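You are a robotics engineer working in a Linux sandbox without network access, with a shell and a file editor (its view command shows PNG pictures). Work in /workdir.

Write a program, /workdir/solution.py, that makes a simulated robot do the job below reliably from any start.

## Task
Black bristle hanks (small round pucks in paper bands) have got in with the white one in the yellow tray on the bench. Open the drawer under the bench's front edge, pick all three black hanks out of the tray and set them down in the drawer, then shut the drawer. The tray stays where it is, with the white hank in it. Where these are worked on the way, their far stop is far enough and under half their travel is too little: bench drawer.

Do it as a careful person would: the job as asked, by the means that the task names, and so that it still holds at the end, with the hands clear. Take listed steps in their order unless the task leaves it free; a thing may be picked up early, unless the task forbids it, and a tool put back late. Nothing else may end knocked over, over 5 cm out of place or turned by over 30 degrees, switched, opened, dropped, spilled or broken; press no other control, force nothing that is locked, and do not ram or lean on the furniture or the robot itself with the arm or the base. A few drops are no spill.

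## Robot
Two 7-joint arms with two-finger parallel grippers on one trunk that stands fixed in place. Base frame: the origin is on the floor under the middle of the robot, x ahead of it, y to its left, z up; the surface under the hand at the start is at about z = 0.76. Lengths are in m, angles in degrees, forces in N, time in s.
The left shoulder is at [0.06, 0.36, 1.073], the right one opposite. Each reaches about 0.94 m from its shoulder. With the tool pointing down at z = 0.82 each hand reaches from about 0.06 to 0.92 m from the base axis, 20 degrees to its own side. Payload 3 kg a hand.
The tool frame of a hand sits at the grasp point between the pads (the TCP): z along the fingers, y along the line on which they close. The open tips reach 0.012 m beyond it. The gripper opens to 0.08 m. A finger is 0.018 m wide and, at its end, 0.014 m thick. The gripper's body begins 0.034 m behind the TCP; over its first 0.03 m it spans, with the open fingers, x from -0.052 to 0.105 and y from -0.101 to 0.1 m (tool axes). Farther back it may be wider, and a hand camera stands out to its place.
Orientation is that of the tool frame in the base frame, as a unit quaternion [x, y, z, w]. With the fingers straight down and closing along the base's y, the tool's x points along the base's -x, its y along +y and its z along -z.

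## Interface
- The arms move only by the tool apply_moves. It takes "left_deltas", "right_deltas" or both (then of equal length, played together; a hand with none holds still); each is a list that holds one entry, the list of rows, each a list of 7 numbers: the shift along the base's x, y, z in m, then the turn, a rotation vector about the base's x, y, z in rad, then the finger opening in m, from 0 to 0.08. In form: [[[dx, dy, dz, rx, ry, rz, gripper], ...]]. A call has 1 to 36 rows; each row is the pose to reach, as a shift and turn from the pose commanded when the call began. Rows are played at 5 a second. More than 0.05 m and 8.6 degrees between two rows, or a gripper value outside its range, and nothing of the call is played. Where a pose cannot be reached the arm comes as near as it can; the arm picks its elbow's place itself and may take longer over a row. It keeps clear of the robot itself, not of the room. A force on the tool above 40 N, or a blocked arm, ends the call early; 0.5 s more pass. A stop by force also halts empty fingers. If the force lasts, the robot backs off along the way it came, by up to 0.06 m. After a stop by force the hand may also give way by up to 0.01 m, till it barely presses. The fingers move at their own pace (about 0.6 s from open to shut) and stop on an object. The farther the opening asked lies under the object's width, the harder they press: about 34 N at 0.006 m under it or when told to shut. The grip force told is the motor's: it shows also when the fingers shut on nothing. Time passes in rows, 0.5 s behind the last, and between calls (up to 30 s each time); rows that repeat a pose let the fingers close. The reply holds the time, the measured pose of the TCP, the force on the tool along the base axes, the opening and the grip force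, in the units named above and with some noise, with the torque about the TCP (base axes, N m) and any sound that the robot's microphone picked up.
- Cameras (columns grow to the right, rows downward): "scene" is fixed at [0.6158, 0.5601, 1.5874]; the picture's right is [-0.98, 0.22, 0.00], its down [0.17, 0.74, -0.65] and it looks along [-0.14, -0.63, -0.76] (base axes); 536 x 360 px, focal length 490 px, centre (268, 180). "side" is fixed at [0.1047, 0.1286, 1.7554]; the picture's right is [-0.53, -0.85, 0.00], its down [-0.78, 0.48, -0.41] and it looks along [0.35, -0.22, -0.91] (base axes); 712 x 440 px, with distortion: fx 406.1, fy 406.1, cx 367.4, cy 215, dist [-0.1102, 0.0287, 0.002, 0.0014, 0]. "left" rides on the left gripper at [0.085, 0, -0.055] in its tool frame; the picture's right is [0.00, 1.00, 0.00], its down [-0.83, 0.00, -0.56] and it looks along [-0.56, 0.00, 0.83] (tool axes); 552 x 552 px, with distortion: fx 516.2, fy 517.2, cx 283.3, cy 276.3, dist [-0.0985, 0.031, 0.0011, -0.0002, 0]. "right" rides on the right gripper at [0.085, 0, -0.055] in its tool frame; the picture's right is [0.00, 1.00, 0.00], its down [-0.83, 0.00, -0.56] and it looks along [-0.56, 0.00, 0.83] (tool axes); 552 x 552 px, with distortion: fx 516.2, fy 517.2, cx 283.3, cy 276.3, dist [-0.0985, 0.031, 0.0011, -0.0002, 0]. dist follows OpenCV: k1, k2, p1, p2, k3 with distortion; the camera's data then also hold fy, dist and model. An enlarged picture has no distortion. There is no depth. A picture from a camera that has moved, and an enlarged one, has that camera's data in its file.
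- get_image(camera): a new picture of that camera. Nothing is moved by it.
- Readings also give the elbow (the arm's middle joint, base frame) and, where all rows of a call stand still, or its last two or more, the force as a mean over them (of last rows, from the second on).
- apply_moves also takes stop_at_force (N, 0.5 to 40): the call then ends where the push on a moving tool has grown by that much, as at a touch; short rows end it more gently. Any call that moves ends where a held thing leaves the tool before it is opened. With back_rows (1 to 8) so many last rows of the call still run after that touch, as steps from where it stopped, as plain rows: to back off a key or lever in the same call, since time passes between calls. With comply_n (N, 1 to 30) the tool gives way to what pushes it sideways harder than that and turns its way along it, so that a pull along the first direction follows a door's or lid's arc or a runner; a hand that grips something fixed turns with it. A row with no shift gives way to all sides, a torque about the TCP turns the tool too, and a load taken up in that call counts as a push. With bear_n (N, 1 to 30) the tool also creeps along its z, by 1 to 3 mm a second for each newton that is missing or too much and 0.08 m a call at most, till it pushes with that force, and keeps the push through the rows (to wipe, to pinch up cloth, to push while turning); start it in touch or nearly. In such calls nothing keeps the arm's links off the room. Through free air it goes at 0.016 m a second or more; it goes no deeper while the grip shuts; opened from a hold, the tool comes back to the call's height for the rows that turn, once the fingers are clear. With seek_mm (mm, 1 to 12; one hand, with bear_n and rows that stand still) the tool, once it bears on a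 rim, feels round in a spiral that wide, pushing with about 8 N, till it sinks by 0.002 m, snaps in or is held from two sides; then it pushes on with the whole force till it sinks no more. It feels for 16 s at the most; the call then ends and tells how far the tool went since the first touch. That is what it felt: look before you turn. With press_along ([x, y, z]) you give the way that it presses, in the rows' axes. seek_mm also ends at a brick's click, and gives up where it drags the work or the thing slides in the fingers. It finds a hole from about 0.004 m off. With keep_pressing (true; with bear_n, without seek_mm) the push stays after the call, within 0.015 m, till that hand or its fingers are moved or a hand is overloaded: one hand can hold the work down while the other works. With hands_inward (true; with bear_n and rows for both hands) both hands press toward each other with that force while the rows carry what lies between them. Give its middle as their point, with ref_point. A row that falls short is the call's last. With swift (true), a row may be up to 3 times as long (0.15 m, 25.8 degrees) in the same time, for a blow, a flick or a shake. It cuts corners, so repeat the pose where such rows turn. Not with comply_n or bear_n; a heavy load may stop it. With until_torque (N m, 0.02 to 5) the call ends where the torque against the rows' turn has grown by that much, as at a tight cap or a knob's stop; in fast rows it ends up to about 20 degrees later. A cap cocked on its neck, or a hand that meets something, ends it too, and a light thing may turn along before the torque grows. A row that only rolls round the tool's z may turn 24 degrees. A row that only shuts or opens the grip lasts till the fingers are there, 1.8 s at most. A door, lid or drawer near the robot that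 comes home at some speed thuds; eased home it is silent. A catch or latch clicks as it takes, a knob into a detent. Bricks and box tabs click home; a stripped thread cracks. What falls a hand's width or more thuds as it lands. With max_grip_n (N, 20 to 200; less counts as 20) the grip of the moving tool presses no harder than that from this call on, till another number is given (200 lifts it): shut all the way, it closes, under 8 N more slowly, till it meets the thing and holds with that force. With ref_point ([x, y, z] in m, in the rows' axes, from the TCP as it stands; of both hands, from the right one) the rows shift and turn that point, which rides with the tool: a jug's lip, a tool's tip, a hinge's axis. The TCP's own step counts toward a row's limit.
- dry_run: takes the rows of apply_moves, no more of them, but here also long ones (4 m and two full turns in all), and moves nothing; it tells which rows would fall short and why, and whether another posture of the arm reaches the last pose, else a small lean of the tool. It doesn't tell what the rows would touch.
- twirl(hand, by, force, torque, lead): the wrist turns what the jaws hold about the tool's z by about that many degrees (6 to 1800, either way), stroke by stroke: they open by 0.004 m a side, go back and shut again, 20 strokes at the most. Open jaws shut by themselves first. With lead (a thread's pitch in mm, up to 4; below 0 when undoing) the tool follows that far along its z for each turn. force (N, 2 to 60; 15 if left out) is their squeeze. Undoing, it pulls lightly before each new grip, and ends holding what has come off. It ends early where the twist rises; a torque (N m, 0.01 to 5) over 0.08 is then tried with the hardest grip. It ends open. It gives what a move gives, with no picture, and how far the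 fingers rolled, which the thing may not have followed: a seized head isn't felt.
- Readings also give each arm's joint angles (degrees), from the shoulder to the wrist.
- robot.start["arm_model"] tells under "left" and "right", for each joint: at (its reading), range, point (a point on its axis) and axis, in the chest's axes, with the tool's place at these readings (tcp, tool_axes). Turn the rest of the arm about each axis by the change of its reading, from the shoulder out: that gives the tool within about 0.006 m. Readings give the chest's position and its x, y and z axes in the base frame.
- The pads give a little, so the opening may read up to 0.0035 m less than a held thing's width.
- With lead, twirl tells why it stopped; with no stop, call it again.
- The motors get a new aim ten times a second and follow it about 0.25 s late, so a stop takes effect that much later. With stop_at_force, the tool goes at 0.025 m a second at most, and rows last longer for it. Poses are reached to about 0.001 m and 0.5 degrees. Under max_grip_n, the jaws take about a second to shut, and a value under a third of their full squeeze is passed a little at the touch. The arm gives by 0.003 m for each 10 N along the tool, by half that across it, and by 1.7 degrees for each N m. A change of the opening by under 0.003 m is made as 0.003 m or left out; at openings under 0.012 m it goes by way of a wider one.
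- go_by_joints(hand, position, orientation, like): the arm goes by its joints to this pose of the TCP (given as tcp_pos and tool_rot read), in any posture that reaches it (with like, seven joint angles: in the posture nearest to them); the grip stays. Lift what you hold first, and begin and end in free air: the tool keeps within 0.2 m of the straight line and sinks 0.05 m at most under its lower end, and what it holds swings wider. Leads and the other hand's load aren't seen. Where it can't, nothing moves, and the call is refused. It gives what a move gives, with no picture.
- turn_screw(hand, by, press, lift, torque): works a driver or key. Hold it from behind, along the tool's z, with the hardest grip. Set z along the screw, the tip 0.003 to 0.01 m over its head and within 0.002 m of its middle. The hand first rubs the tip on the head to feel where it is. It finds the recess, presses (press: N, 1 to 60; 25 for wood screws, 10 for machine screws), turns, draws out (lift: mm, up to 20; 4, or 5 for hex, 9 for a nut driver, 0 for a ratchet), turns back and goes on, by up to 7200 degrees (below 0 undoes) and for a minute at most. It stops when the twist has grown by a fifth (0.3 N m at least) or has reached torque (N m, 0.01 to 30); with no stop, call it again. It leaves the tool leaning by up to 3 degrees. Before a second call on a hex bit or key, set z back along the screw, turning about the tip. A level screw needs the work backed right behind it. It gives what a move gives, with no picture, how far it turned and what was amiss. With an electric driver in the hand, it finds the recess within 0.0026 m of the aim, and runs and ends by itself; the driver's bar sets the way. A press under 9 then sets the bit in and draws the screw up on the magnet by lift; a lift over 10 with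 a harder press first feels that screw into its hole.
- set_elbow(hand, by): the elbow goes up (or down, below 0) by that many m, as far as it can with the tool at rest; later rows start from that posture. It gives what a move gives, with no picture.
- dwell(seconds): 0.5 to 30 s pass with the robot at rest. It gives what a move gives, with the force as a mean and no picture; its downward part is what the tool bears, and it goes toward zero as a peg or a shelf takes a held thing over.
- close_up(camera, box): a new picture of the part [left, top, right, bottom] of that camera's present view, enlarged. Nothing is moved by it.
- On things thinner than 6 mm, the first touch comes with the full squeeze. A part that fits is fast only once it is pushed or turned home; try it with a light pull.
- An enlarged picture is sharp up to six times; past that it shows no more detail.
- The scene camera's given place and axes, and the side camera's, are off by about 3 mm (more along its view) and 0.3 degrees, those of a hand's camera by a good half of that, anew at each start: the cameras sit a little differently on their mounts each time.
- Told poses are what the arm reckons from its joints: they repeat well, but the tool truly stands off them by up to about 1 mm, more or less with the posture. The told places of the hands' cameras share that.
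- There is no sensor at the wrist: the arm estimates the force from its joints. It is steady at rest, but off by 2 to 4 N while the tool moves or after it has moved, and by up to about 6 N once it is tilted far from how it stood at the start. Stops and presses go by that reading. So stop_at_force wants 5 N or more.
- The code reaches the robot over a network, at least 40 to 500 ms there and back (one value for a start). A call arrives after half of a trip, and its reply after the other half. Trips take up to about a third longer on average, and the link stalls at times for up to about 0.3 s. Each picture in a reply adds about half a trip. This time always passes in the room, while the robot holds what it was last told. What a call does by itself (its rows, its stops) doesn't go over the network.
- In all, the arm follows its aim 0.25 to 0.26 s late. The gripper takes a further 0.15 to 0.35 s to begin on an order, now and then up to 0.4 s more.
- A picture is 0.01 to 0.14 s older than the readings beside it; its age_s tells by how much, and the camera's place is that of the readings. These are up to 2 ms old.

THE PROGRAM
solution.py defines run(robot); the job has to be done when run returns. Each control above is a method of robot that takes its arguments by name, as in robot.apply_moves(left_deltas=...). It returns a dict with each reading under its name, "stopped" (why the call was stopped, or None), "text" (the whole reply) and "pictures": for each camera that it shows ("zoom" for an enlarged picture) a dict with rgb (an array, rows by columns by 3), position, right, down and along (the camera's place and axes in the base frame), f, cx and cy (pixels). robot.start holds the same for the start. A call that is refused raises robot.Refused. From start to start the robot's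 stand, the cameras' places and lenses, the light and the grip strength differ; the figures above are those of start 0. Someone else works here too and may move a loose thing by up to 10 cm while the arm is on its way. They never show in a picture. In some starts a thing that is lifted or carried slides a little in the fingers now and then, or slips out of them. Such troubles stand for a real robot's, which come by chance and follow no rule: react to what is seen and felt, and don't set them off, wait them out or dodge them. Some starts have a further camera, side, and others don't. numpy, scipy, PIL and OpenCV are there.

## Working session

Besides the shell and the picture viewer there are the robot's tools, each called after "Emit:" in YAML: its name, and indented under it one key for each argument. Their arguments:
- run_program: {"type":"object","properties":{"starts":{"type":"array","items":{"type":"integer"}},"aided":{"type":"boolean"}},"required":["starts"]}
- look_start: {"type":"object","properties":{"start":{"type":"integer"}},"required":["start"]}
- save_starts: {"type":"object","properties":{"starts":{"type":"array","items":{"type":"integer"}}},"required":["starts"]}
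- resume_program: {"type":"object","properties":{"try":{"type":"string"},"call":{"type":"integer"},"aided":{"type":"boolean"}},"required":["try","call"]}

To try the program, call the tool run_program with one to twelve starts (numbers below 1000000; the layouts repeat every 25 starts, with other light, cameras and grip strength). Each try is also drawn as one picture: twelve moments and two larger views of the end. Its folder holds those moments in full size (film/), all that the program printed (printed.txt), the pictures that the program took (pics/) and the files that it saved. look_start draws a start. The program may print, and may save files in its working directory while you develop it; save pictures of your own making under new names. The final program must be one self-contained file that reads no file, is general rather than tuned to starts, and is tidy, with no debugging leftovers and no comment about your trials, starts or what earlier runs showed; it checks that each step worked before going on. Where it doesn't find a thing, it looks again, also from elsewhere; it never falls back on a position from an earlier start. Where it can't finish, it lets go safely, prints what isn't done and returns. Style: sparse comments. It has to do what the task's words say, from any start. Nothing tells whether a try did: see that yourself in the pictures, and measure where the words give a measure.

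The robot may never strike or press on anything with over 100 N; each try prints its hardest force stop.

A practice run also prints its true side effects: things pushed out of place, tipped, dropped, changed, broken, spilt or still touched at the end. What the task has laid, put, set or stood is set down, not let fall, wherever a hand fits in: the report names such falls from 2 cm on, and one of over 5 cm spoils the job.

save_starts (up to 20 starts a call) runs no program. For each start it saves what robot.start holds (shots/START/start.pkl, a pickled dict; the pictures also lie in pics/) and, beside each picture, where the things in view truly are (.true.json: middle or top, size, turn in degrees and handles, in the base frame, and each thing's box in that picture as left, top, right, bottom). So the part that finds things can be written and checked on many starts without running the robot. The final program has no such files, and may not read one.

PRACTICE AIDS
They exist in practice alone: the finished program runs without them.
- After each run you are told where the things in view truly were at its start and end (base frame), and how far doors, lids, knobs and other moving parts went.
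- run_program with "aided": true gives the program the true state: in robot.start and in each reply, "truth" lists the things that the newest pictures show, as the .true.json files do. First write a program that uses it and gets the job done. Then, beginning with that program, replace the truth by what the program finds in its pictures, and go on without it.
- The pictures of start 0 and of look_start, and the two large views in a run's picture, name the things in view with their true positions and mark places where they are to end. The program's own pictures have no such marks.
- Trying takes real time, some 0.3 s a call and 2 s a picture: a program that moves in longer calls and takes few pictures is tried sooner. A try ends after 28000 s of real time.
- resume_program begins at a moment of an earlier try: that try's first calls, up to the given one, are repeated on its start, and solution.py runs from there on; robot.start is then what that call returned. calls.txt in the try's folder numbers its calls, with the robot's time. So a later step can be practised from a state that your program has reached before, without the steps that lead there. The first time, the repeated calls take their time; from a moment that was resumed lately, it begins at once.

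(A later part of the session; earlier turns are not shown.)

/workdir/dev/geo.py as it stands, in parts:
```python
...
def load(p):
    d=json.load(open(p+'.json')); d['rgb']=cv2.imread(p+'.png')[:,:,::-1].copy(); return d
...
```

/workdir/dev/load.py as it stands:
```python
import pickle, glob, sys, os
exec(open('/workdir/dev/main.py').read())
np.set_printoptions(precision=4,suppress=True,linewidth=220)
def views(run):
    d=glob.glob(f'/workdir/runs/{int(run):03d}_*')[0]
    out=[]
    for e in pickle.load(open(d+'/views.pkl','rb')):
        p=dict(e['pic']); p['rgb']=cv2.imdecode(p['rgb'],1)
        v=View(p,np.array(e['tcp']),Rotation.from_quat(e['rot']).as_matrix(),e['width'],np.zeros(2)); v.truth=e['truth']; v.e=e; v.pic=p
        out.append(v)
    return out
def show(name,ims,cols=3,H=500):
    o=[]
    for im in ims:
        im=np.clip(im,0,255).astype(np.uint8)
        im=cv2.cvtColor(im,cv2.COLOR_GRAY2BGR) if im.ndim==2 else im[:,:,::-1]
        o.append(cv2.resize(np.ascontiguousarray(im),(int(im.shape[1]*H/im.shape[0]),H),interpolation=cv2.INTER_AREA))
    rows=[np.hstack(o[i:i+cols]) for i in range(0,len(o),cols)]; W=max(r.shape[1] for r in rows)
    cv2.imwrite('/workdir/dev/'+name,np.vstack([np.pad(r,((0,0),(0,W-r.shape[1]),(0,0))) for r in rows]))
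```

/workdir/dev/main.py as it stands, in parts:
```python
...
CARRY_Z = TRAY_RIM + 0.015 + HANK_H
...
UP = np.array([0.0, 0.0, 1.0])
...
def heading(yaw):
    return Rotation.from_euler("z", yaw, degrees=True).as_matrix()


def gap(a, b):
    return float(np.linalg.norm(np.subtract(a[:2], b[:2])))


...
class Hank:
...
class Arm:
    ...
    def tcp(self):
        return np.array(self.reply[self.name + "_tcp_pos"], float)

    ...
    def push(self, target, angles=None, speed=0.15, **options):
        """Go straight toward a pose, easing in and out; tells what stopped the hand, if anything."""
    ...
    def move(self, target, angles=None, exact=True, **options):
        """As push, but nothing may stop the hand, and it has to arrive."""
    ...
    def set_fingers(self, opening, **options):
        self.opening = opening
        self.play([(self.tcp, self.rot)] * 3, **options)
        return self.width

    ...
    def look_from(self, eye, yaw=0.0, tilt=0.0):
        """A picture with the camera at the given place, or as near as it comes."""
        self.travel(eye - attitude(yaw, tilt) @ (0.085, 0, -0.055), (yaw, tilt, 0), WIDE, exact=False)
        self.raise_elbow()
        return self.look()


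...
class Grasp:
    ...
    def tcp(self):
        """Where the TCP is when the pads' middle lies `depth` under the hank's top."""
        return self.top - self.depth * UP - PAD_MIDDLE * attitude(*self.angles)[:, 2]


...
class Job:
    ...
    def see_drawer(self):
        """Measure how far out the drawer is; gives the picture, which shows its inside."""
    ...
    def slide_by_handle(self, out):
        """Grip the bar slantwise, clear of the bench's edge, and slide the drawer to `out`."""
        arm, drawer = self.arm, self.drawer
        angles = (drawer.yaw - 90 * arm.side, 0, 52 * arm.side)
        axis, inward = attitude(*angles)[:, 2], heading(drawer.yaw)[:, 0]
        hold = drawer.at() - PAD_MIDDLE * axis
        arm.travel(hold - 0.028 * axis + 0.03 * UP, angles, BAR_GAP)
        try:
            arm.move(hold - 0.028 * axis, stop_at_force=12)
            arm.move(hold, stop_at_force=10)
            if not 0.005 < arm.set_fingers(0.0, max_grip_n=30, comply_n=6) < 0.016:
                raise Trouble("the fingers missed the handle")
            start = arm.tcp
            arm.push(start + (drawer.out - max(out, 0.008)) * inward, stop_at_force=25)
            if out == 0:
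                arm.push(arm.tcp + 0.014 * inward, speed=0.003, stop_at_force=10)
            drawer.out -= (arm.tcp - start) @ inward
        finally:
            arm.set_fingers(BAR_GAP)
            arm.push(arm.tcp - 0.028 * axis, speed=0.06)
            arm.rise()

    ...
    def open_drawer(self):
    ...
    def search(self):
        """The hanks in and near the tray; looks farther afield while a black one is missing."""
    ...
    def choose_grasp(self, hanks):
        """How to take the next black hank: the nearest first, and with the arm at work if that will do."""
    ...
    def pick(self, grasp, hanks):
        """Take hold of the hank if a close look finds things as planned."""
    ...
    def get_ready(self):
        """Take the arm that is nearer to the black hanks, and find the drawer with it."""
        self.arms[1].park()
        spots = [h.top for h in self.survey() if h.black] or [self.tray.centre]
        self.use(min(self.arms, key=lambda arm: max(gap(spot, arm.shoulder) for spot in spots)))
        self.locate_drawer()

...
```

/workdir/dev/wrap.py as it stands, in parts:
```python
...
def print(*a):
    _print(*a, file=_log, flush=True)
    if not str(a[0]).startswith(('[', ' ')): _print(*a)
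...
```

Emit:
run_program:
  starts: [17,18,19,20,21,22,23,24,25,26,27,28]
  aided: true

```text
start 17: the program ran to its end; ended at 311 s after 131 calls; force stops 0; side effects: none; picture: runs/010_start17/film.png
truly, at the start (base frame, m): bench drawer middle [0.708, -0.07, 0.669], slid to 0.0 (shut 0.0, open 0.25); black bristle hank middle [0.755, -0.056, 0.778], turned -90.0 degrees; black bristle hank middle [0.755, 0.028, 0.778], turned -90.0 degrees; black bristle hank middle [0.855, -0.056, 0.778], turned -90.0 degrees; paper band middle [0.755, -0.056, 0.778], turned -90.0 degrees; paper band middle [0.755, 0.028, 0.778], turned -90.0 degrees; yellow hank tray middle [0.803, -0.014, 0.782], turned -90.0 degrees; paper band middle [0.855, -0.056, 0.778], turned -90.0 degrees; dotted arm cloth middle [0.91, -0.292, 0.766], its own corners [[0.847, -0.159, 0.763], [0.875, -0.431, 0.763], [0.88, -0.432, 0.769], [0.853, -0.161, 0.769]], 53% lying open; bristle hank middle [0.855, 0.028, 0.778], turned -90.0 degrees; paper band middle [0.855, 0.028, 0.778], turned -90.0 degrees; blue rod lock knob middle [1.019, 0.264, 0.996], turned to -0.0 degrees (shut 0.0, open 120.0)
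truly, at the end (base frame, m): bench drawer middle [0.708, -0.07, 0.669], slid to 0.0 (shut 0.0, open 0.25); black bristle hank middle [0.736, 0.002, 0.662], turned -5.0 degrees; black bristle hank middle [0.727, -0.148, 0.662], turned -45.0 degrees; black bristle hank middle [0.667, -0.117, 0.662], turned 15.0 degrees
truly, parts that move: bench drawer slides from 0 (shut) to 250 (open) mm: 0 at the start, 0 to 242.2 on the way, 0 at the end; blue rod lock knob turns from 0 (shut) to 120 (open) degrees: -0 at the start, -0 to -0 on the way, -0 at the end; taped feeder weight slides from 50 (shut) to 158 (open) mm: 49.4 at the start, 49.4 to 49.4 on the way, 49.4 at the end; black feeder lever turns from 0 (shut) to 8 (open) degrees: -0 at the start, -0 to -0 on the way, -0 at the end; picker slide slides from 0 (shut) to 22 (open) mm: -0 at the start, -0 to -0 on the way, -0 at the end; white clamp lever turns from 0 (shut) to 60 (open) degrees: 0 at the start, 0 to 0 on the way, 0 at the end
cpu 5.4

start 18: the program ran to its end; ended at 279 s after 116 calls; force stops 1, the hardest at 40 N; side effects: none; picture: runs/010_start18/film.png
truly, at the start (base frame, m): bench drawer middle [0.658, -0.02, 0.669], slid to 0.0 (shut 0.0, open 0.25); black bristle hank middle [0.705, -0.006, 0.778], turned -90.0 degrees; black bristle hank middle [0.705, 0.078, 0.778], turned -90.0 degrees; black bristle hank middle [0.805, -0.006, 0.778], turned -90.0 degrees; paper band middle [0.705, -0.006, 0.778], turned -90.0 degrees; paper band middle [0.705, 0.078, 0.778], turned -90.0 degrees; yellow hank tray middle [0.753, 0.036, 0.782], turned -90.0 degrees; paper band middle [0.805, -0.006, 0.778], turned -90.0 degrees; dotted arm cloth middle [0.86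, -0.242, 0.766], its own corners [[0.797, -0.109, 0.763], [0.825, -0.381, 0.763], [0.83, -0.382, 0.769], [0.803, -0.111, 0.769]], 53% lying open; bristle hank middle [0.805, 0.078, 0.778], turned -90.0 degrees; paper band middle [0.805, 0.078, 0.778], turned -90.0 degrees
truly, at the end (base frame, m): bench drawer middle [0.658, -0.02, 0.669], slid to -0.0 (shut 0.0, open 0.25); black bristle hank middle [0.646, -0.096, 0.662], turned -135.0 degrees; black bristle hank middle [0.646, 0.055, 0.662], turned -35.0 degrees; black bristle hank middle [0.716, -0.081, 0.662], turned -140.0 degrees
truly, parts that move: bench drawer slides from 0 (shut) to 250 (open) mm: 0 at the start, 0 to 243 on the way, -0 at the end; black feeder lever turns from 0 (shut) to 8 (open) degrees: -0 at the start, -0 to -0 on the way, -0 at the end; picker slide slides from 0 (shut) to 22 (open) mm: -0 at the start, -0 to -0 on the way, -0 at the end; white clamp lever turns from 0 (shut) to 60 (open) degrees: 0 at the start, 0 to 0 on the way, 0 at the end
cpu 4.4

start 19: the program ran to its end; ended at 267 s after 117 calls; force stops 0; side effects: none; picture: runs/010_start19/film.png
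truly, at the start (base frame, m): bench drawer middle [0.708, -0.07, 0.669], slid to 0.0 (shut 0.0, open 0.25); black bristle hank middle [0.755, -0.056, 0.778], turned -90.0 degrees; black bristle hank middle [0.755, 0.028, 0.778], turned -90.0 degrees; black bristle hank middle [0.855, -0.056, 0.778], turned -90.0 degrees; paper band middle [0.755, 0.028, 0.778], turned -90.0 degrees; paper band middle [0.755, -0.056, 0.778], turned -90.0 degrees; dotted arm cloth middle [0.91, -0.292, 0.766], its own corners [[0.847, -0.159, 0.763], [0.875, -0.431, 0.763], [0.88, -0.432, 0.769], [0.853, -0.161, 0.769]], 53% lying open; yellow hank tray middle [0.803, -0.014, 0.782], turned -90.0 degrees; bristle hank middle [0.855, 0.028, 0.778], turned -90.0 degrees; paper band middle [0.855, 0.028, 0.778], turned -90.0 degrees; bristle hank middle [0.9, 0.322, 0.774], turned -20.0 degrees; paper band middle [0.9, 0.322, 0.774], turned -20.0 degrees; paper band middle [0.855, -0.056, 0.778], turned -90.0 degrees
truly, at the end (base frame, m): bench drawer middle [0.708, -0.07, 0.669], slid to -0.0 (shut 0.0, open 0.25); black bristle hank middle [0.717, 0.006, 0.662], turned -120.0 degrees; black bristle hank middle [0.728, -0.159, 0.662], turned 180.0 degrees; black bristle hank middle [0.777, -0.039, 0.662], turned -165.0 degrees
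truly, parts that move: bench drawer slides from 0 (shut) to 250 (open) mm: 0 at the start, 0 to 243.1 on the way, -0 at the end; blue rod lock knob turns from 0 (shut) to 120 (open) degrees: -0 at the start, -0 to -0 on the way, -0 at the end; taped feeder weight slides from 50 (shut) to 158 (open) mm: 49.4 at the start, 49.4 to 49.4 on the way, 49.4 at the end; black feeder lever turns from 0 (shut) to 8 (open) degrees: -0 at the start, -0 to -0 on the way, -0 at the end; picker slide slides from 0 (shut) to 22 (open) mm: -0 at the start, -0 to -0 on the way, -0 at the end; white clamp lever turns from 0 (shut) to 60 (open) degrees: 0 at the start, 0 to 0 on the way, 0 at the end
cpu 4.7

start 20: the program ran to its end; ended at 307 s after 129 calls; force stops 0; side effects: none; picture: runs/010_start20/film.png
truly, at the start (base frame, m): bench drawer middle [0.658, -0.02, 0.669], slid to 0.0 (shut 0.0, open 0.25); black bristle hank middle [0.705, -0.006, 0.778], turned -90.0 degrees; black bristle hank middle [0.705, 0.078, 0.778], turned -90.0 degrees; black bristle hank middle [0.805, -0.006, 0.778], turned -90.0 degrees; paper band middle [0.705, 0.078, 0.778], turned -90.0 degrees; yellow hank tray middle [0.753, 0.036, 0.782], turned -90.0 degrees; paper band middle [0.705, -0.006, 0.778], turned -90.0 degrees; bristle hank middle [0.805, 0.078, 0.778], turned -90.0 degrees; paper band middle [0.805, 0.078, 0.778], turned -90.0 degrees; bristle hank middle [0.85, 0.372, 0.774], turned -20.0 degrees; paper band middle [0.85, 0.372, 0.774], turned -20.0 degrees; black feeder lever middle [0.921, 0.314, 0.831], turned to -0.0 degrees (shut 0.0, open 8.0); paper band middle [0.805, -0.006, 0.778], turned -90.0 degrees; taped feeder weight middle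 [0.995, 0.265, 1.162], slid to 0.0494 (shut 0.05, open 0.158); bristle hank middle [0.868, 0.435, 0.774], turned -90.0 degrees; paper band middle [0.868, 0.435, 0.774], turned -90.0 degrees
truly, at the end (base frame, m): bench drawer middle [0.658, -0.02, 0.669], slid to -0.0 (shut 0.0, open 0.25); black bristle hank middle [0.647, -0.096, 0.662], turned -135.0 degrees; black bristle hank middle [0.646, 0.054, 0.662], turned -35.0 degrees; black bristle hank middle [0.718, -0.097, 0.662], turned -144.0 degrees
truly, parts that move: bench drawer slides from 0 (shut) to 250 (open) mm: 0 at the start, 0 to 240.8 on the way, -0 at the end; black feeder lever turns from 0 (shut) to 8 (open) degrees: -0 at the start, -0 to -0 on the way, -0 at the end; taped feeder weight slides from 50 (shut) to 158 (open) mm: 49.4 at the start, 49.4 to 49.4 on the way, 49.4 at the end; picker slide slides from 0 (shut) to 22 (open) mm: -0 at the start, -0 to -0 on the way, -0 at the end; white clamp lever turns from 0 (shut) to 60 (open) degrees: 0 at the start, 0 to 0 on the way, 0 at the end
Moving a hank: the hank slipped out of the fingers
cpu 5.1

start 21: the program ran to its end; ended at 287 s after 116 calls; force stops 0; side effects: none; picture: runs/010_start21/film.png
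truly, at the start (base frame, m): bench drawer middle [0.658, -0.02, 0.669], slid to 0.0 (shut 0.0, open 0.25); black bristle hank middle [0.705, -0.006, 0.778], turned -90.0 degrees; black bristle hank middle [0.705, 0.078, 0.778], turned -90.0 degrees; black bristle hank middle [0.805, -0.006, 0.778], turned -90.0 degrees; dotted arm cloth middle [0.86, -0.242, 0.766], its own corners [[0.797, -0.109, 0.763], [0.825, -0.381, 0.763], [0.83, -0.382, 0.769], [0.803, -0.111, 0.769]], 53% lying open; paper band middle [0.705, -0.006, 0.778], turned -90.0 degrees; paper band middle [0.705, 0.078, 0.778], turned -90.0 degrees; paper band middle [0.805, -0.006, 0.778], turned -90.0 degrees; yellow hank tray middle [0.753, 0.036, 0.782], turned -90.0 degrees; hairpin wire middle [0.939, -0.228, 0.76], turned -81.0 degrees; hairpin wire middle [0.94, -0.221, 0.762], turned -83.0 degrees; hairpin wire middle [0.944, -0.22, 0.763], turned -81.0 degrees; hairpin wire middle [0.946, -0.216, 0.764], turned -84.0 degrees; hairpin wire middle [0.952, -0.231, 0.767], turned -82.0 degrees; hairpin wire middle [0.951, -0.221, 0.765], turned -82.0 degrees; hairpin wire middle [0.954, -0.226, 0.766], turned -85.0 degrees
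truly, at the end (base frame, m): bench drawer middle [0.658, -0.02, 0.669], slid to -0.0 (shut 0.0, open 0.25); black bristle hank middle [0.606, 0.052, 0.662], turned -135.0 degrees; black bristle hank middle [0.646, -0.098, 0.662], turned -35.0 degrees; black bristle hank middle [0.717, -0.098, 0.662], turned -140.0 degrees
truly, parts that move: bench drawer slides from 0 (shut) to 250 (open) mm: 0 at the start, 0 to 243.8 on the way, -0 at the end; blue rod lock knob turns from 0 (shut) to 120 (open) degrees: -0 at the start, -0 to -0 on the way, -0 at the end; taped feeder weight slides from 50 (shut) to 158 (open) mm: 49.4 at the start, 49.4 to 49.4 on the way, 49.4 at the end; black feeder lever turns from 0 (shut) to 8 (open) degrees: -0 at the start, -0 to -0 on the way, -0 at the end; picker slide slides from 0 (shut) to 22 (open) mm: -0 at the start, -0 to -0 on the way, -0 at the end; white clamp lever turns from 0 (shut) to 60 (open) degrees: 0 at the start, 0 to 0 on the way, 0 at the end
cpu 4.5

start 22: the program ran to its end; ended at 299 s after 116 calls; force stops 0; side effects: none; picture: runs/010_start22/film.png
truly, at the start (base frame, m): bench drawer middle [0.658, -0.02, 0.669], slid to 0.0 (shut 0.0, open 0.25); black bristle hank middle [0.705, -0.006, 0.778], turned -90.0 degrees; black bristle hank middle [0.705, 0.078, 0.778], turned -90.0 degrees; black bristle hank middle [0.805, -0.006, 0.778], turned -90.0 degrees; bristle hank middle [0.85, 0.372, 0.774], turned -20.0 degrees; paper band middle [0.85, 0.372, 0.774], turned -20.0 degrees; paper band middle [0.705, 0.078, 0.778], turned -90.0 degrees; black feeder lever middle [0.922, 0.314, 0.831], turned to -0.0 degrees (shut 0.0, open 8.0); bristle hank middle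 [0.868, 0.435, 0.774], turned -90.0 degrees; paper band middle [0.868, 0.435, 0.774], turned -90.0 degrees; paper band middle [0.705, -0.006, 0.778], turned -90.0 degrees; blue rod lock knob middle [0.969, 0.314, 0.996], turned to -0.0 degrees (shut 0.0, open 120.0); bristle hank middle [0.805, 0.078, 0.778], turned -90.0 degrees; paper band middle [0.805, 0.078, 0.778], turned -90.0 degrees; yellow hank tray middle [0.753, 0.036, 0.782], turned -90.0 degrees; paper band middle [0.805, -0.006, 0.778], turned -90.0 degrees
truly, at the end (base frame, m): bench drawer middle [0.658, -0.02, 0.669], slid to -0.0 (shut 0.0, open 0.25); black bristle hank middle [0.645, 0.055, 0.662], turned -135.0 degrees; black bristle hank middle [0.644, -0.095, 0.662], turned -35.0 degrees; black bristle hank middle [0.716, -0.094, 0.662], turned -140.0 degrees
truly, parts that move: bench drawer slides from 0 (shut) to 250 (open) mm: 0 at the start, 0 to 243 on the way, -0 at the end; black feeder lever turns from 0 (shut) to 8 (open) degrees: -0 at the start, -0 to -0 on the way, -0 at the end; blue rod lock knob turns from 0 (shut) to 120 (open) degrees: -0 at the start, -0 to -0 on the way, -0 at the end; taped feeder weight slides from 50 (shut) to 158 (open) mm: 49.4 at the start, 49.4 to 49.4 on the way, 49.4 at the end; picker slide slides from 0 (shut) to 22 (open) mm: -0 at the start, -0 to -0 on the way, -0 at the end; white clamp lever turns from 0 (shut) to 60 (open) degrees: 0 at the start, 0 to 0 on the way, 0 at the end
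cpu 4.6

start 23: the program ran to its end; ended at 285 s after 116 calls; force stops 0; side effects: none; picture: runs/010_start23/film.png
truly, at the start (base frame, m): bench drawer middle [0.658, -0.02, 0.669], slid to 0.0 (shut 0.0, open 0.25); black bristle hank middle [0.705, -0.006, 0.778], turned -90.0 degrees; black bristle hank middle [0.705, 0.078, 0.778], turned -90.0 degrees; black bristle hank middle [0.805, -0.006, 0.778], turned -90.0 degrees; paper band middle [0.705, 0.078, 0.778], turned -90.0 degrees; paper band middle [0.705, -0.006, 0.778], turned -90.0 degrees; yellow hank tray middle [0.753, 0.036, 0.782], turned -90.0 degrees; bristle hank middle [0.805, 0.078, 0.778], turned -90.0 degrees; paper band middle [0.805, 0.078, 0.778], turned -90.0 degrees; dotted arm cloth middle [0.86, -0.242, 0.766], its own corners [[0.797, -0.109, 0.763], [0.825, -0.381, 0.763], [0.83, -0.382, 0.769], [0.803, -0.111, 0.769]], 53% lying open; bristle hank middle [0.85, 0.372, 0.774], turned -20.0 degrees; paper band middle [0.85, 0.372, 0.774], turned -20.0 degrees; paper band middle [0.805, -0.006, 0.778], turned -90.0 degrees; black feeder lever middle [0.922, 0.314, 0.831], turned to -0.0 degrees (shut 0.0, open 8.0); blue rod lock knob middle [0.969, 0.314, 0.996], turned to -0.0 degrees (shut 0.0, open 120.0)
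truly, at the end (base frame, m): bench drawer middle [0.658, -0.02, 0.669], slid to -0.0 (shut 0.0, open 0.25); black bristle hank middle [0.645, -0.094, 0.662], turned -135.0 degrees; black bristle hank middle [0.646, 0.056, 0.662], turned -36.0 degrees; black bristle hank middle [0.716, -0.079, 0.662], turned -140.0 degrees
truly, parts that move: bench drawer slides from 0 (shut) to 250 (open) mm: 0 at the start, 0 to 243.2 on the way, -0 at the end; black feeder lever turns from 0 (shut) to 8 (open) degrees: -0 at the start, -0 to -0 on the way, -0 at the end; blue rod lock knob turns from 0 (shut) to 120 (open) degrees: -0 at the start, -0 to -0 on the way, -0 at the end; taped feeder weight slides from 50 (shut) to 158 (open) mm: 49.4 at the start, 49.4 to 49.4 on the way, 49.4 at the end; picker slide slides from 0 (shut) to 22 (open) mm: -0 at the start, -0 to -0 on the way, -0 at the end; white clamp lever turns from 0 (shut) to 60 (open) degrees: 0 at the start, 0 to 0 on the way, 0 at the end
cpu 4.5

start 24: the program ran to its end; ended at 305 s after 129 calls; force stops 0; side effects: none; picture: runs/010_start24/film.png
truly, at the start (base frame, m): bench drawer middle [0.658, -0.02, 0.669], slid to 0.0 (shut 0.0, open 0.25); black bristle hank middle [0.705, -0.006, 0.778], turned -90.0 degrees; black bristle hank middle [0.705, 0.078, 0.778], turned -90.0 degrees; black bristle hank middle [0.805, -0.006, 0.778], turned -90.0 degrees; paper band middle [0.705, 0.078, 0.778], turned -90.0 degrees; paper band middle [0.705, -0.006, 0.778], turned -90.0 degrees; yellow hank tray middle [0.753, 0.036, 0.782], turned -90.0 degrees; bristle hank middle [0.805, 0.078, 0.778], turned -90.0 degrees; paper band middle [0.805, 0.078, 0.778],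 turned -90.0 degrees; paper band middle [0.805, -0.006, 0.778], turned -90.0 degrees; dotted arm cloth middle [0.86, -0.242, 0.766], its own corners [[0.797, -0.109, 0.763], [0.825, -0.381, 0.763], [0.83, -0.382, 0.769], [0.803, -0.111, 0.769]], 53% lying open; bristle hank middle [0.85, 0.372, 0.774], turned -20.0 degrees; paper band middle [0.85, 0.372, 0.774], turned -20.0 degrees; black feeder lever middle [0.921, 0.314, 0.831], turned to -0.0 degrees (shut 0.0, open 8.0); blue rod lock knob middle [0.969, 0.314, 0.996], turned to -0.0 degrees (shut 0.0, open 120.0)
truly, at the end (base frame, m): bench drawer middle [0.658, -0.02, 0.669], slid to -0.0 (shut 0.0, open 0.25); black bristle hank middle [0.644, 0.055, 0.662], turned -135.0 degrees; black bristle hank middle [0.645, -0.095, 0.662], turned -35.0 degrees; black bristle hank middle [0.714, -0.08, 0.662], turned -142.0 degrees
truly, parts that move: bench drawer slides from 0 (shut) to 250 (open) mm: 0 at the start, 0 to 243.6 on the way, -0 at the end; black feeder lever turns from 0 (shut) to 8 (open) degrees: -0 at the start, -0 to -0 on the way, -0 at the end; blue rod lock knob turns from 0 (shut) to 120 (open) degrees: -0 at the start, -0 to -0 on the way, -0 at the end; taped feeder weight slides from 50 (shut) to 158 (open) mm: 49.4 at the start, 49.4 to 49.4 on the way, 49.4 at the end; picker slide slides from 0 (shut) to 22 (open) mm: -0 at the start, -0 to -0 on the way, -0 at the end; white clamp lever turns from 0 (shut) to 60 (open) degrees: 0 at the start, 0 to 0 on the way, 0 at the end
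Moving a hank: the hank slipped out of the fingers
cpu 5.3

start 25: the program ran to its end; ended at 312 s after 116 calls; force stops 0; side effects: none; picture: runs/010_start25/film.png
truly, at the start (base frame, m): bench drawer middle [0.658, -0.07, 0.669], slid to 0.0 (shut 0.0, open 0.25); black bristle hank middle [0.705, -0.056, 0.778], turned -90.0 degrees; black bristle hank middle [0.705, 0.028, 0.778], turned -90.0 degrees; black bristle hank middle [0.805, -0.056, 0.778], turned -90.0 degrees; paper band middle [0.705, 0.028, 0.778], turned -90.0 degrees; blue rod lock knob middle [0.969, 0.264, 0.996], turned to -0.0 degrees (shut 0.0, open 120.0); bristle hank middle [0.85, 0.322, 0.774], turned -20.0 degrees; paper band middle [0.85, 0.322, 0.774], turned -20.0 degrees; black feeder lever middle [0.922, 0.264, 0.831], turned to -0.0 degrees (shut 0.0, open 8.0); taped feeder weight middle [0.995, 0.215, 1.162], slid to 0.0494 (shut 0.05, open 0.158); bristle hank middle [0.805, 0.028, 0.778], turned -90.0 degrees; paper band middle [0.805, 0.028, 0.778], turned -90.0 degrees; yellow hank tray middle [0.753, -0.014, 0.782], turned -90.0 degrees; paper band middle [0.705, -0.056, 0.778], turned -90.0 degrees; bristle hank middle [0.868, 0.385, 0.774], turned -90.0 degrees; paper band middle [0.868, 0.385, 0.774], turned -90.0 degrees
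truly, at the end (base frame, m): bench drawer middle [0.658, -0.07, 0.669], slid to -0.0 (shut 0.0, open 0.25); black bristle hank middle [0.648, -0.145, 0.662], turned -135.0 degrees; black bristle hank middle [0.647, 0.005, 0.662], turned -36.0 degrees; black bristle hank middle [0.717, -0.146, 0.662], turned -35.0 degrees
truly, parts that move: bench drawer slides from 0 (shut) to 250 (open) mm: 0 at the start, 0 to 243 on the way, -0 at the end; blue rod lock knob turns from 0 (shut) to 120 (open) degrees: -0 at the start, -0 to -0 on the way, -0 at the end; black feeder lever turns from 0 (shut) to 8 (open) degrees: -0 at the start, -0 to -0 on the way, -0 at the end; taped feeder weight slides from 50 (shut) to 158 (open) mm: 49.4 at the start, 49.4 to 49.4 on the way, 49.4 at the end; picker slide slides from 0 (shut) to 22 (open) mm: -0 at the start, -0 to -0 on the way, -0 at the end; white clamp lever turns from 0 (shut) to 60 (open) degrees: 0 at the start, 0 to 0 on the way, 0 at the end
cpu 4.5

start 26: the program ran to its end; ended at 285 s after 119 calls; force stops 0; side effects: none; picture: runs/010_start26/film.png
truly, at the start (base frame, m): bench drawer middle [0.658, 0.03, 0.669], slid to 0.0 (shut 0.0, open 0.25); black bristle hank middle [0.705, 0.044, 0.778], turned -90.0 degrees; black bristle hank middle [0.705, 0.128, 0.778], turned -90.0 degrees; black bristle hank middle [0.805, 0.044, 0.778], turned -90.0 degrees; paper band middle [0.705, 0.128, 0.778], turned -90.0 degrees; dotted arm cloth middle [0.86, -0.192, 0.766], its own corners [[0.797, -0.059, 0.763], [0.825, -0.331, 0.763], [0.83, -0.332, 0.769], [0.803, -0.061, 0.769]], 53% lying open; paper band middle [0.705, 0.044, 0.778], turned -90.0 degrees; yellow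 hank tray middle [0.753, 0.086, 0.782], turned -90.0 degrees; bristle hank middle [0.85, 0.422, 0.774], turned -20.0 degrees; paper band middle [0.85, 0.422, 0.774], turned -20.0 degrees; paper band middle [0.805, 0.044, 0.778], turned -90.0 degrees; bristle hank middle [0.805, 0.128, 0.778], turned -90.0 degrees; paper band middle [0.805, 0.128, 0.778], turned -90.0 degrees; hairpin wire middle [0.939, -0.178, 0.76], turned -81.0 degrees; hairpin wire middle [0.94, -0.171, 0.762], turned -83.0 degrees; hairpin wire middle [0.944, -0.17, 0.763], turned -81.0 degrees
truly, at the end (base frame, m): bench drawer middle [0.658, 0.03, 0.669], slid to -0.0 (shut 0.0, open 0.25); black bristle hank middle [0.648, 0.105, 0.662], turned -130.0 degrees; black bristle hank middle [0.649, -0.042, 0.662], turned -44.0 degrees; black bristle hank middle [0.718, -0.045, 0.662], turned -45.0 degrees
truly, parts that move: bench drawer slides from 0 (shut) to 250 (open) mm: 0 at the start, 0 to 242.3 on the way, -0 at the end; blue rod lock knob turns from 0 (shut) to 120 (open) degrees: -0 at the start, -0 to -0 on the way, -0 at the end; taped feeder weight slides from 50 (shut) to 158 (open) mm: 49.4 at the start, 49.4 to 49.4 on the way, 49.4 at the end; black feeder lever turns from 0 (shut) to 8 (open) degrees: -0 at the start, -0 to -0 on the way, -0 at the end; picker slide slides from 0 (shut) to 22 (open) mm: -0 at the start, -0 to -0 on the way, -0 at the end; white clamp lever turns from 0 (shut) to 60 (open) degrees: 0 at the start, 0 to 0 on the way, 0 at the end
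cpu 4.7

start 27: the program ran to its end; ended at 296 s after 132 calls; force stops 0; side effects: none; picture: runs/010_start27/film.png
truly, at the start (base frame, m): bench drawer middle [0.658, -0.02, 0.669], slid to 0.0 (shut 0.0, open 0.25); black bristle hank middle [0.705, -0.006, 0.778], turned -90.0 degrees; black bristle hank middle [0.705, 0.078, 0.778], turned -90.0 degrees; black bristle hank middle [0.805, -0.006, 0.778], turned -90.0 degrees; paper band middle [0.705, -0.006, 0.778], turned -90.0 degrees; blue rod lock knob middle [0.969, 0.314, 0.996], turned to -0.0 degrees (shut 0.0, open 120.0); yellow hank tray middle [0.753, 0.036, 0.782], turned -90.0 degrees; paper band middle [0.705, 0.078, 0.778], turned -90.0 degrees; paper band middle [0.805, -0.006, 0.778], turned -90.0 degrees; bristle hank middle [0.85, 0.372, 0.774], turned -20.0 degrees; paper band middle [0.85, 0.372, 0.774], turned -20.0 degrees; dotted arm cloth middle [0.86, -0.242, 0.766], its own corners [[0.797, -0.109, 0.763], [0.825, -0.381, 0.763], [0.83, -0.382, 0.769], [0.803, -0.111, 0.769]], 53% lying open; black feeder lever middle [0.922, 0.314, 0.831], turned to -0.0 degrees (shut 0.0, open 8.0); taped feeder weight middle [0.995, 0.265, 1.162], slid to 0.0494 (shut 0.05, open 0.158); bristle hank middle [0.868, 0.435, 0.774], turned -90.0 degrees; paper band middle [0.868, 0.435, 0.774], turned -90.0 degrees
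truly, at the end (base frame, m): bench drawer middle [0.658, -0.02, 0.669], slid to 0.0 (shut 0.0, open 0.25); black bristle hank middle [0.646, -0.097, 0.662], turned -134.0 degrees; black bristle hank middle [0.682, 0.054, 0.662], turned -29.0 degrees; black bristle hank middle [0.716, -0.098, 0.662], turned -140.0 degrees
truly, parts that move: bench drawer slides from 0 (shut) to 250 (open) mm: 0 at the start, 0 to 243.8 on the way, 0 at the end; blue rod lock knob turns from 0 (shut) to 120 (open) degrees: -0 at the start, -0 to -0 on the way, -0 at the end; black feeder lever turns from 0 (shut) to 8 (open) degrees: -0 at the start, -0 to -0 on the way, -0 at the end; taped feeder weight slides from 50 (shut) to 158 (open) mm: 49.4 at the start, 49.4 to 49.4 on the way, 49.4 at the end; picker slide slides from 0 (shut) to 22 (open) mm: -0 at the start, -0 to -0 on the way, -0 at the end; white clamp lever turns from 0 (shut) to 60 (open) degrees: 0 at the start, 0 to 0 on the way, 0 at the end
Moving a hank: the hank slipped out of the fingers
cpu 5.6

start 28: the program ran to its end; ended at 296 s after 123 calls; force stops 0; side effects: none; picture: runs/010_start28/film.png
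truly, at the start (base frame, m): bench drawer middle [0.658, -0.07, 0.669], slid to 0.0 (shut 0.0, open 0.25); black bristle hank middle [0.705, -0.056, 0.778], turned -90.0 degrees; black bristle hank middle [0.705, 0.028, 0.778], turned -90.0 degrees; black bristle hank middle [0.805, -0.056, 0.778], turned -90.0 degrees; paper band middle [0.705, 0.028, 0.778], turned -90.0 degrees; bristle hank middle [0.805, 0.028, 0.778], turned -90.0 degrees; paper band middle [0.805, 0.028, 0.778], turned -90.0 degrees; yellow hank tray middle [0.753, -0.014, 0.782], turned -90.0 degrees; paper band middle [0.705, -0.056, 0.778], turned -90.0 degrees; blue rod lock knob middle [0.969, 0.264, 0.996], turned to -0.0 degrees (shut 0.0, open 120.0); bristle hank middle [0.85, 0.322, 0.774], turned -20.0 degrees; paper band middle [0.85, 0.322, 0.774], turned -20.0 degrees; black feeder lever middle [0.922, 0.264, 0.831], turned to -0.0 degrees (shut 0.0, open 8.0); paper band middle [0.805, -0.056, 0.778], turned -90.0 degrees; taped feeder weight middle [0.995, 0.215, 1.162], slid to 0.0494 (shut 0.05, open 0.158); bristle hank middle [0.868, 0.385, 0.774], turned -90.0 degrees
truly, at the end (base frame, m): bench drawer middle [0.658, -0.07, 0.669], slid to 0.0 (shut 0.0, open 0.25); black bristle hank middle [0.606, -0.145, 0.662], turned -135.0 degrees; black bristle hank middle [0.607, -0.016, 0.787], turned -89.0 degrees; black bristle hank middle [0.687, -0.16, 0.662], turned -80.0 degrees
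truly, parts that move: bench drawer slides from 0 (shut) to 250 (open) mm: 0 at the start, 0 to 243.5 on the way, 0 at the end; blue rod lock knob turns from 0 (shut) to 120 (open) degrees: -0 at the start, -0 to -0 on the way, -0 at the end; black feeder lever turns from 0 (shut) to 8 (open) degrees: -0 at the start, -0 to -0 on the way, -0 at the end; taped feeder weight slides from 50 (shut) to 158 (open) mm: 49.4 at the start, 49.4 to 49.4 on the way, 49.4 at the end; picker slide slides from 0 (shut) to 22 (open) mm: -0 at the start, -0 to -0 on the way, -0 at the end; white clamp lever turns from 0 (shut) to 60 (open) degrees: 0 at the start, 0 to 0 on the way, 0 at the end
Moving a hank: the hank slipped out of the fingers
Not done: moving all black hanks into the drawer: only 2 of 3 are seen in the drawer.
cpu 5.1
```

```bash
cd /workdir/dev; python3 ev.py 10 | cut -c1-620 | sed 's/(right hand): the held thing left the tool; the commanded pose is//; s/!!Moving a hank: the hank slipped out of the fingers//'; cat > t1.py <<'E'
from load import *
import glob
import pickle
def views2(d):
    out=[]
    for e in pickle.load(open(d+'/views.pkl','rb')):
        out.append(cv2.imdecode(e['pic']['rgb'],1))
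    return out
v=views2('/workdir/runs/010_start28')
print(len(v))
show('m.png',v[-10:-2],4,400)
E
python3 t1.py
```

```text
010_start17 Gl-50.0/-4.0/0.005/7.8 | S-5.0/17 | T-0.1 | Gl-45.0/12.0/0.005/6.1 | S40.0/12 | T0.6 | Gr35.0/20.0/0.011/-0.4 | Gr65.0/28.0/0.005/3.8 | S170.0/12 | T-0.3 | elbow | [125]: thud
010_start18 [21] t=45.4 r n=3 {'max_grip_n': 30, 'comply_n': 6} p=[0.5003, -0.0201, 0.6823] F=[0.0, 0.6, -0.1] w=0.0099 g=31.2 STOP stopped in row 1 (right hand): the force on the to | Gr50.0/-12.0/0.011/7.5 | S5.0/12 | T-0.0 | Gr-50.0/-12.0/0.011/7.9 | S5.0/12 | T-0.2 | Gr55.0/12.0/0.005/4.3 | S5.0/13 | T0.5
010_start19 Gr50.0/4.0/0.005/6.5 | S-40.0/13 | T0.5 | Gr50.0/-8.0/0.008/7.6 | S20.0/17 | T0.0 | Gr65.0/32.0/0.005/2.8 | S-10.0/15 | T-0.1 | elbow
010_start20 Gr50.0/-12.0/0.011/8.0 | S5.0/12 | T0.5 | Gr-50.0/-12.0/0.011/8.0 | S5.0/12 | T-0.2 | Gr55.0/12.0/0.005/5.0 | S5.0/12 | [82] t=181.1 r n=7 {} p=[0.8056, -0.007, 0.8461] F=[0.9, -0.4, -0.1] w=0.039 g=0.0 STOP stopped in row 7  |  | Gr55.0/12.0/0.005/4.6 | S5.0/11 | T0.7
010_start21 Gr-50.0/-12.0/0.011/7.4 | S5.0/12 | T0.3 | Gr50.0/-12.0/0.008/8.2 | S5.0/12 | T0.7 | Gr55.0/12.0/0.005/4.6 | S5.0/14 | T-0.1 | stop [110] t=270.6 r n=27 {'stop_at_force': 10} p=[0.4998, -0.0234, 0.6823] F=[-4.4, -3.4, 3.3] w=0.0099 g=26.6 STO
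010_start22 Gr-50.0/-12.0/0.011/8.1 | S5.0/12 | T-0.2 | Gr50.0/-12.0/0.011/7.8 | S5.0/12 | T0.6 | Gr55.0/12.0/0.005/4.9 | S5.0/12 | T0.6
010_start23 Gr50.0/-12.0/0.011/8.0 | S5.0/12 | T0.1 | Gr-50.0/-12.0/0.011/8.0 | S5.0/12 | T-0.1 | Gr55.0/12.0/0.005/4.7 | S5.0/13 | T-0.5
010_start24 Gr-50.0/-12.0/0.011/7.8 | S5.0/12 | T0.3 | Gr50.0/-12.0/0.011/7.5 | S5.0/12 | T-0.5 | Gr55.0/12.0/0.005/4.4 | S5.0/14 | [82] t=180.6 r n=7 {} p=[0.8046, -0.0054, 0.8434] F=[0.5, -0.9, -1.6] w=0.0281 g=0.1 STOP stopped in row 6 (right hand): the held thing left the tool; the commanded pose  |  | Gr55.0/12.0/0.005/4.7 | S5.0/12 | T-0.4
010_start25 Gr50.0/-12.0/0.011/8.1 | S5.0/12 | T-0.4 | Gr-50.0/-12.0/0.011/8.0 | S5.0/12 | T0.5 | Gr-50.0/16.0/0.008/7.7 | S5.0/12 | T0.6 | [110]: thud
010_start26 Gl-50.0/-12.0/0.011/7.8 | S-5.0/12 | T-0.5 | Gl50.0/-12.0/0.011/8.0 | S10.0/12 | T0.3 | Gl-50.0/16.0/0.008/8.3 | S-5.0/12 | T0.1
010_start27 Gr-50.0/-12.0/0.011/8.0 | S5.0/12 | [47] t=103.0 r n=15 {} p=[0.5006, -0.0409, 0.8405] F=[-0.8, -0.3, 0.0] w=0.0 g=23.0 STOP stopped in row 10 (right hand): the held thing left the tool; the commanded pose  |  | MOVED('black', 0.543, -0.017, 0.774, 0) | Gr50.0/-12.0/0.011/8.0 | S5.0/12 | T0.2 | Gr55.0/12.0/0.005/4.8 | S5.0/13 | T-0.2 | Gr0.0/0.0/0.011/13.0 | S35.0/16 | T-0.3
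010_start28 Gr-50.0/-12.0/0.011/7.6 | S5.0/12 | [47] t=109.4 r n=15 {} p=[0.5836, -0.0414, 0.8399] F=[-0.3, 1.7, 0.7] w=0.0 g=0.2 STOP stopped in row 6   |  | MOVED('black', 0.607, -0.016, 0.787, 90) | Gr50.0/-12.0/0.008/7.6 | S5.0/12 | T-0.2 | Gr-50.0/16.0/0.008/7.5 | S-40.0/16 | T0.2 | elbow | elbow | !!Not done: moving all black hanks into the drawer: only 2 of  | [117]: thud
27
```

View /workdir/dev/m.png

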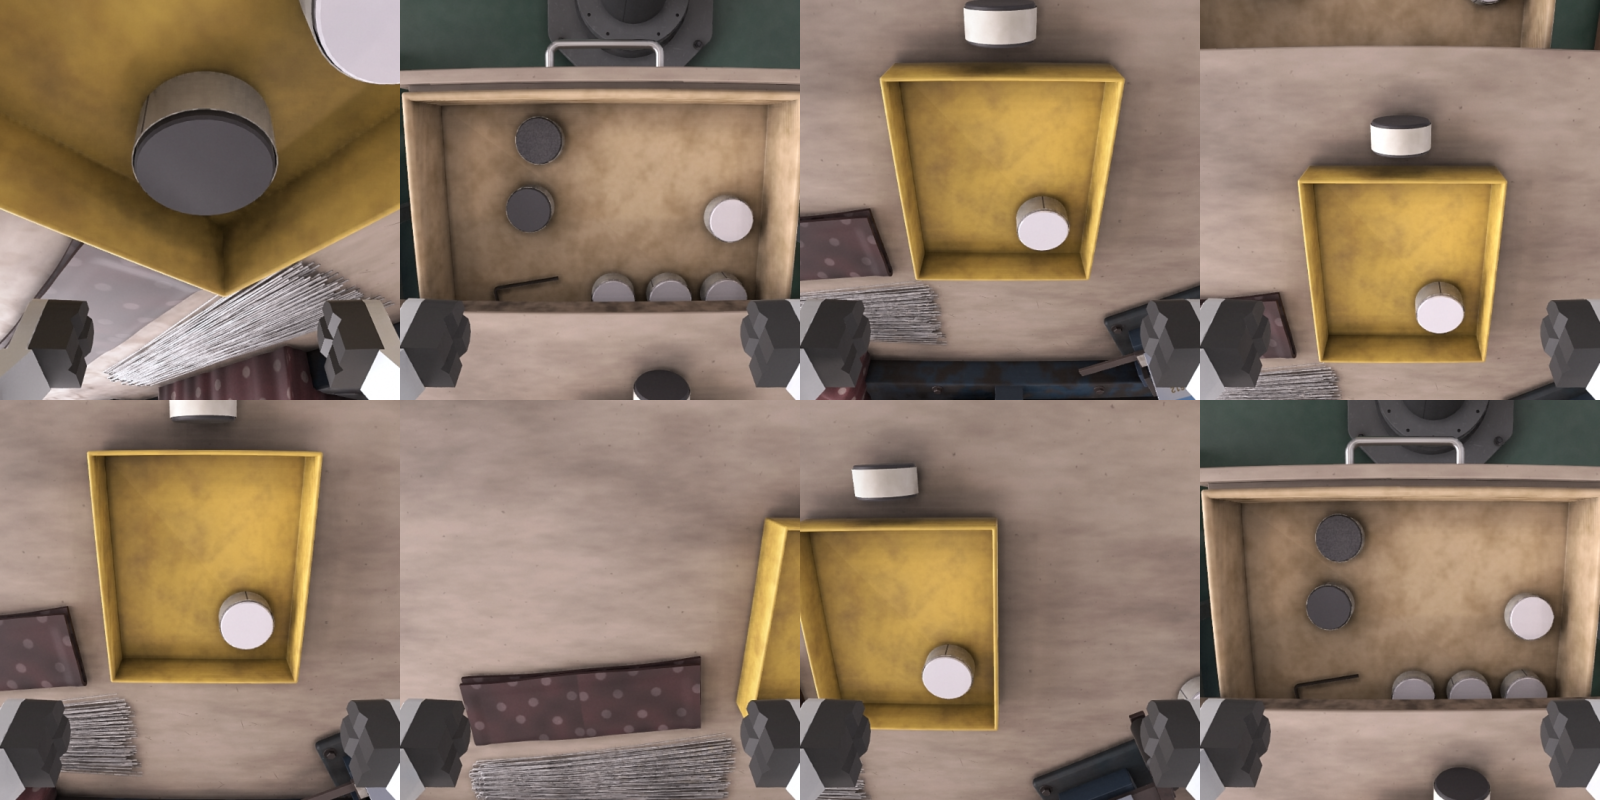

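```bash
cd /workdir/dev; python3 - <<'E'
import pickle
L=pickle.load(open('/workdir/runs/010_start28/views.pkl','rb'))
for t in L[-7]['truth']:
    if 'black b' in t['name'] or 'band' in t['name']: print(t)
E
grep -A3 -B2 "passed its limit" ../runs/010_start18/log.txt | sed 's/ q=\[[^]]*\]//' | cut -c1-140; grep -B3 -A1 "left the tool" ../runs/010_start2[78]/log.txt -h | sed 's/ q=\[[^]]*\]//' | cut -c1-220
```

```text
{'name': 'black bristle hank', 'centre': [0.363, -0.145, 0.662], 'size': [0.052, 0.051, 0.028], 'yaw': -135.0, 'tilt': 0, 'foot_top_z': [0.648, 0.676]}
{'name': 'black bristle hank', 'centre': [0.607, -0.016, 0.787], 'size': [0.052, 0.051, 0.028], 'yaw': -89.0, 'tilt': 90, 'foot_top_z': [0.753, 0.821]}
{'name': 'black bristle hank', 'centre': [0.443, -0.16, 0.662], 'size': [0.052, 0.051, 0.028], 'yaw': -80.0, 'tilt': 0, 'foot_top_z': [0.648, 0.676]}
{'name': 'paper band', 'centre': [0.607, -0.016, 0.787], 'size': [0.055, 0.054, 0.022], 'yaw': -89.0, 'tilt': 90, 'foot_top_z': [0.751, 0.823]}
{'name': 'paper band', 'centre': [0.805, 0.028, 0.778], 'size': [0.055, 0.054, 0.022], 'yaw': -90.0, 'tilt': 0, 'foot_top_z': [0.767, 0.789]}
{'name': 'paper band', 'centre': [0.457, 0.08, 0.662], 'size': [0.055, 0.054, 0.022], 'yaw': 60.0, 'tilt': 0, 'foot_top_z': [0.651, 0.673]}
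{'name': 'paper band', 'centre': [0.443, -0.16, 0.662], 'size': [0.055, 0.054, 0.022], 'yaw': -80.0, 'tilt': 0, 'foot_top_z': [0.651, 0.673]}
[19] t=42.2 r n=5 {'stop_at_force': 12} p=[0.4779, -0.0209, 0.6994] F=[-0.7, 1.2, 1.1] w=0.0282 g=0.2 
[20] t=44.2 r n=4 {'stop_at_force': 10} p=[0.4997, -0.0204, 0.6814] F=[-0.8, 0.9, 0.2] w=0.0282 g=0.0 
[21] t=45.4 r n=3 {'max_grip_n': 30, 'comply_n': 6} p=[0.5003, -0.0201, 0.6823] F=[0.0, 0.6, -0.1] w=0.0099 g=31.2 STOP stopped in row 1 (ri
[22] t=51.5 r n=8 {'stop_at_force': 25} p=[0.3733, -0.0201, 0.6823] F=[5.2, 1.9, -0.1] w=0.0099 g=31.5 
[23] t=53.6 r n=3 {} p=[0.3733, -0.02, 0.6823] F=[0.1, 0.8, 0.0] w=0.0279 g=0.0 
[24] t=55.5 r n=6 {} p=[0.3484, -0.0206, 0.6995] F=[-0.1, 1.7, -0.8] w=0.0279 g=0.1 
[44] t=96.4 r n=5 {'stop_at_force': 9} p=[0.7066, 0.0757, 0.7845] F=[-0.8, 0.8, 1.4] w=0.0657 g=0.0 
[45] t=98.2 r n=3 {'max_grip_n': 35} p=[0.7066, 0.0757, 0.7844] F=[-1.0, 0.8, 1.3] w=0.0543 g=30.2 
[46] t=100.3 r n=7 {} p=[0.7066, 0.0759, 0.8394] F=[-1.1, 0.9, 0.3] w=0.0543 g=30.5 
[47] t=103.0 r n=15 {} p=[0.5006, -0.0409, 0.8405] F=[-0.8, -0.3, 0.0] w=0.0 g=23.0 STOP stopped in row 10 (right hand): the held thing left the tool; the commanded pose is now the measured one
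Moving a hank: the hank slipped out of the fingers
--
[44] t=102.9 r n=5 {'stop_at_force': 9} p=[0.7061, 0.0288, 0.784] F=[0.1, 0.1, 2.6] w=0.0659 g=0.1 
[45] t=105.2 r n=3 {'max_grip_n': 35} p=[0.7062, 0.0288, 0.7841] F=[0.1, 0.2, 2.6] w=0.0544 g=34.7 
[46] t=107.3 r n=7 {} p=[0.7062, 0.0284, 0.8399] F=[0.5, 0.8, -0.7] w=0.0544 g=34.7 
[47] t=109.4 r n=15 {} p=[0.5836, -0.0414, 0.8399] F=[-0.3, 1.7, 0.7] w=0.0 g=0.2 STOP stopped in row 6 (right hand): the held thing left the tool; the commanded pose is now the measured one
Moving a hank: the hank slipped out of the fingers
```

```bash
cd /workdir/dev; sed -i 's/arm.set_fingers(0.0, max_grip_n=30, comply_n=6)/arm.set_fingers(0.0, max_grip_n=20, comply_n=6)/' main.py; cat > exp_drop.py <<'E'

def run(robot):
    job = Job(robot); job.get_ready(); job.open_drawer()
    rng = np.random.default_rng(int(robot.start['right_tcp_pos'][0]*1e4)+int(robot.start['left_tcp_pos'][1]*1e4))
    arm = job.arm
    def truth():
        return [t for t in robot.log[-1]['truth'] if t['name'] == 'black bristle hank']
    known = []
    for k in range(5):
        hanks = job.search()
        known += [np.array(t['centre']) for t in truth()]
        odd = [t for t in truth() if t['tilt'] > 3 or t['centre'][2] > 0.785]
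        hanks = [h for h in hanks if all(gap(h.top, t['centre']) > 0.03 for t in odd)] + [Hank(np.array(t['centre']) + 0.028 * UP, 1.0) for t in odd]
        try:
            grasp = job.choose_grasp(hanks)
            if grasp.arm is not arm: break
            job.pick(grasp, hanks)
        except Trouble as e:
            print('exp', e); break
        level = CARRY_Z - grasp.top[2] + grasp.tcp[2] + (0.015 if odd else 0)
        arm.move(np.append(arm.tcp[:2], level))
        kind = rng.choice(['rim', 'rim', 'rim', 'hank', 'hank', 'edge', 'moving'])
        c = job.tray.centre
        others = [h for h in hanks if gap(h.top, grasp.top) > 0.02 and h.top[2] < 0.795]
        if kind == 'hank':
            o = others[rng.integers(len(others))]; a = rng.uniform(0, 6.28)
            p = o.top[:2] + rng.uniform(0.01, 0.045) * np.array([np.cos(a), np.sin(a)])
            p[0] = min(p[0], c[0] + 0.03)
        elif kind == 'edge':
            p = np.array([c[0] - 0.223 + rng.uniform(-0.025, 0.003), c[1] + rng.uniform(-0.13, 0.03)])
        else:
            p = np.array([c[0] - 0.11 + rng.uniform(-0.024, 0.024), c[1] + rng.uniform(-0.06, 0.06)])
        if kind == 'moving':
            arm.move(np.array([p[0] + 0.085, p[1], level]), exact=False)
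            arm.opening = 0.066
            arm.push(arm.tcp + (-0.18, 0, 0))
        else:
            arm.move(np.append(p, level), exact=False)
            arm.set_fingers(0.066)
        n0 = len(robot.log)
        arm.look_from(c + (-0.22, 0, 0.36), tilt=-12)
        T = truth()
        job.see_drawer()
        T += truth()
        new = [t for t in T if all(np.linalg.norm(t['centre'] - q) > 0.004 for q in known)]
        new = sorted(new, key=lambda t: -t['tilt'] - 100 * (t['centre'][2] - 0.778))
        print('drop', kind, np.round(p - c[:2], 3), [(np.round(t['centre'] - c, 3).tolist(), t['tilt']) for t in new[:1]], 'view', n0)
        known += [np.array(t['centre']) for t in T]
        if new and (new[0]['tilt'] > 3 or new[0]['centre'][2] > 0.785):
            spot = np.array(new[0]['centre']) + np.append(rng.uniform(-0.008, 0.008, 2), 0)
            for yaw in (50, -50, -170):
                yaw *= arm.side
                eye = spot + heading(yaw) @ (-0.08, 0, 0)
                eye[2] = max(spot[2] + 0.19, 0.97)
                arm.look_from(eye, yaw, -6)
                robot.log[-1]['case'] = (n0, new[0], spot)
    print('cam', arm.camera_shift)
    for e in robot.log: e['shift'] = arm.camera_shift; e['tray'] = job.tray.centre; e['drawer'] = (job.drawer.home, job.drawer.yaw, job.drawer.edge, job.drawer.out)
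E
cat main.py exp_drop.py wrap.py > ../solution.py; python3 -m py_compile ../solution.py
```

```text
(no output)
```

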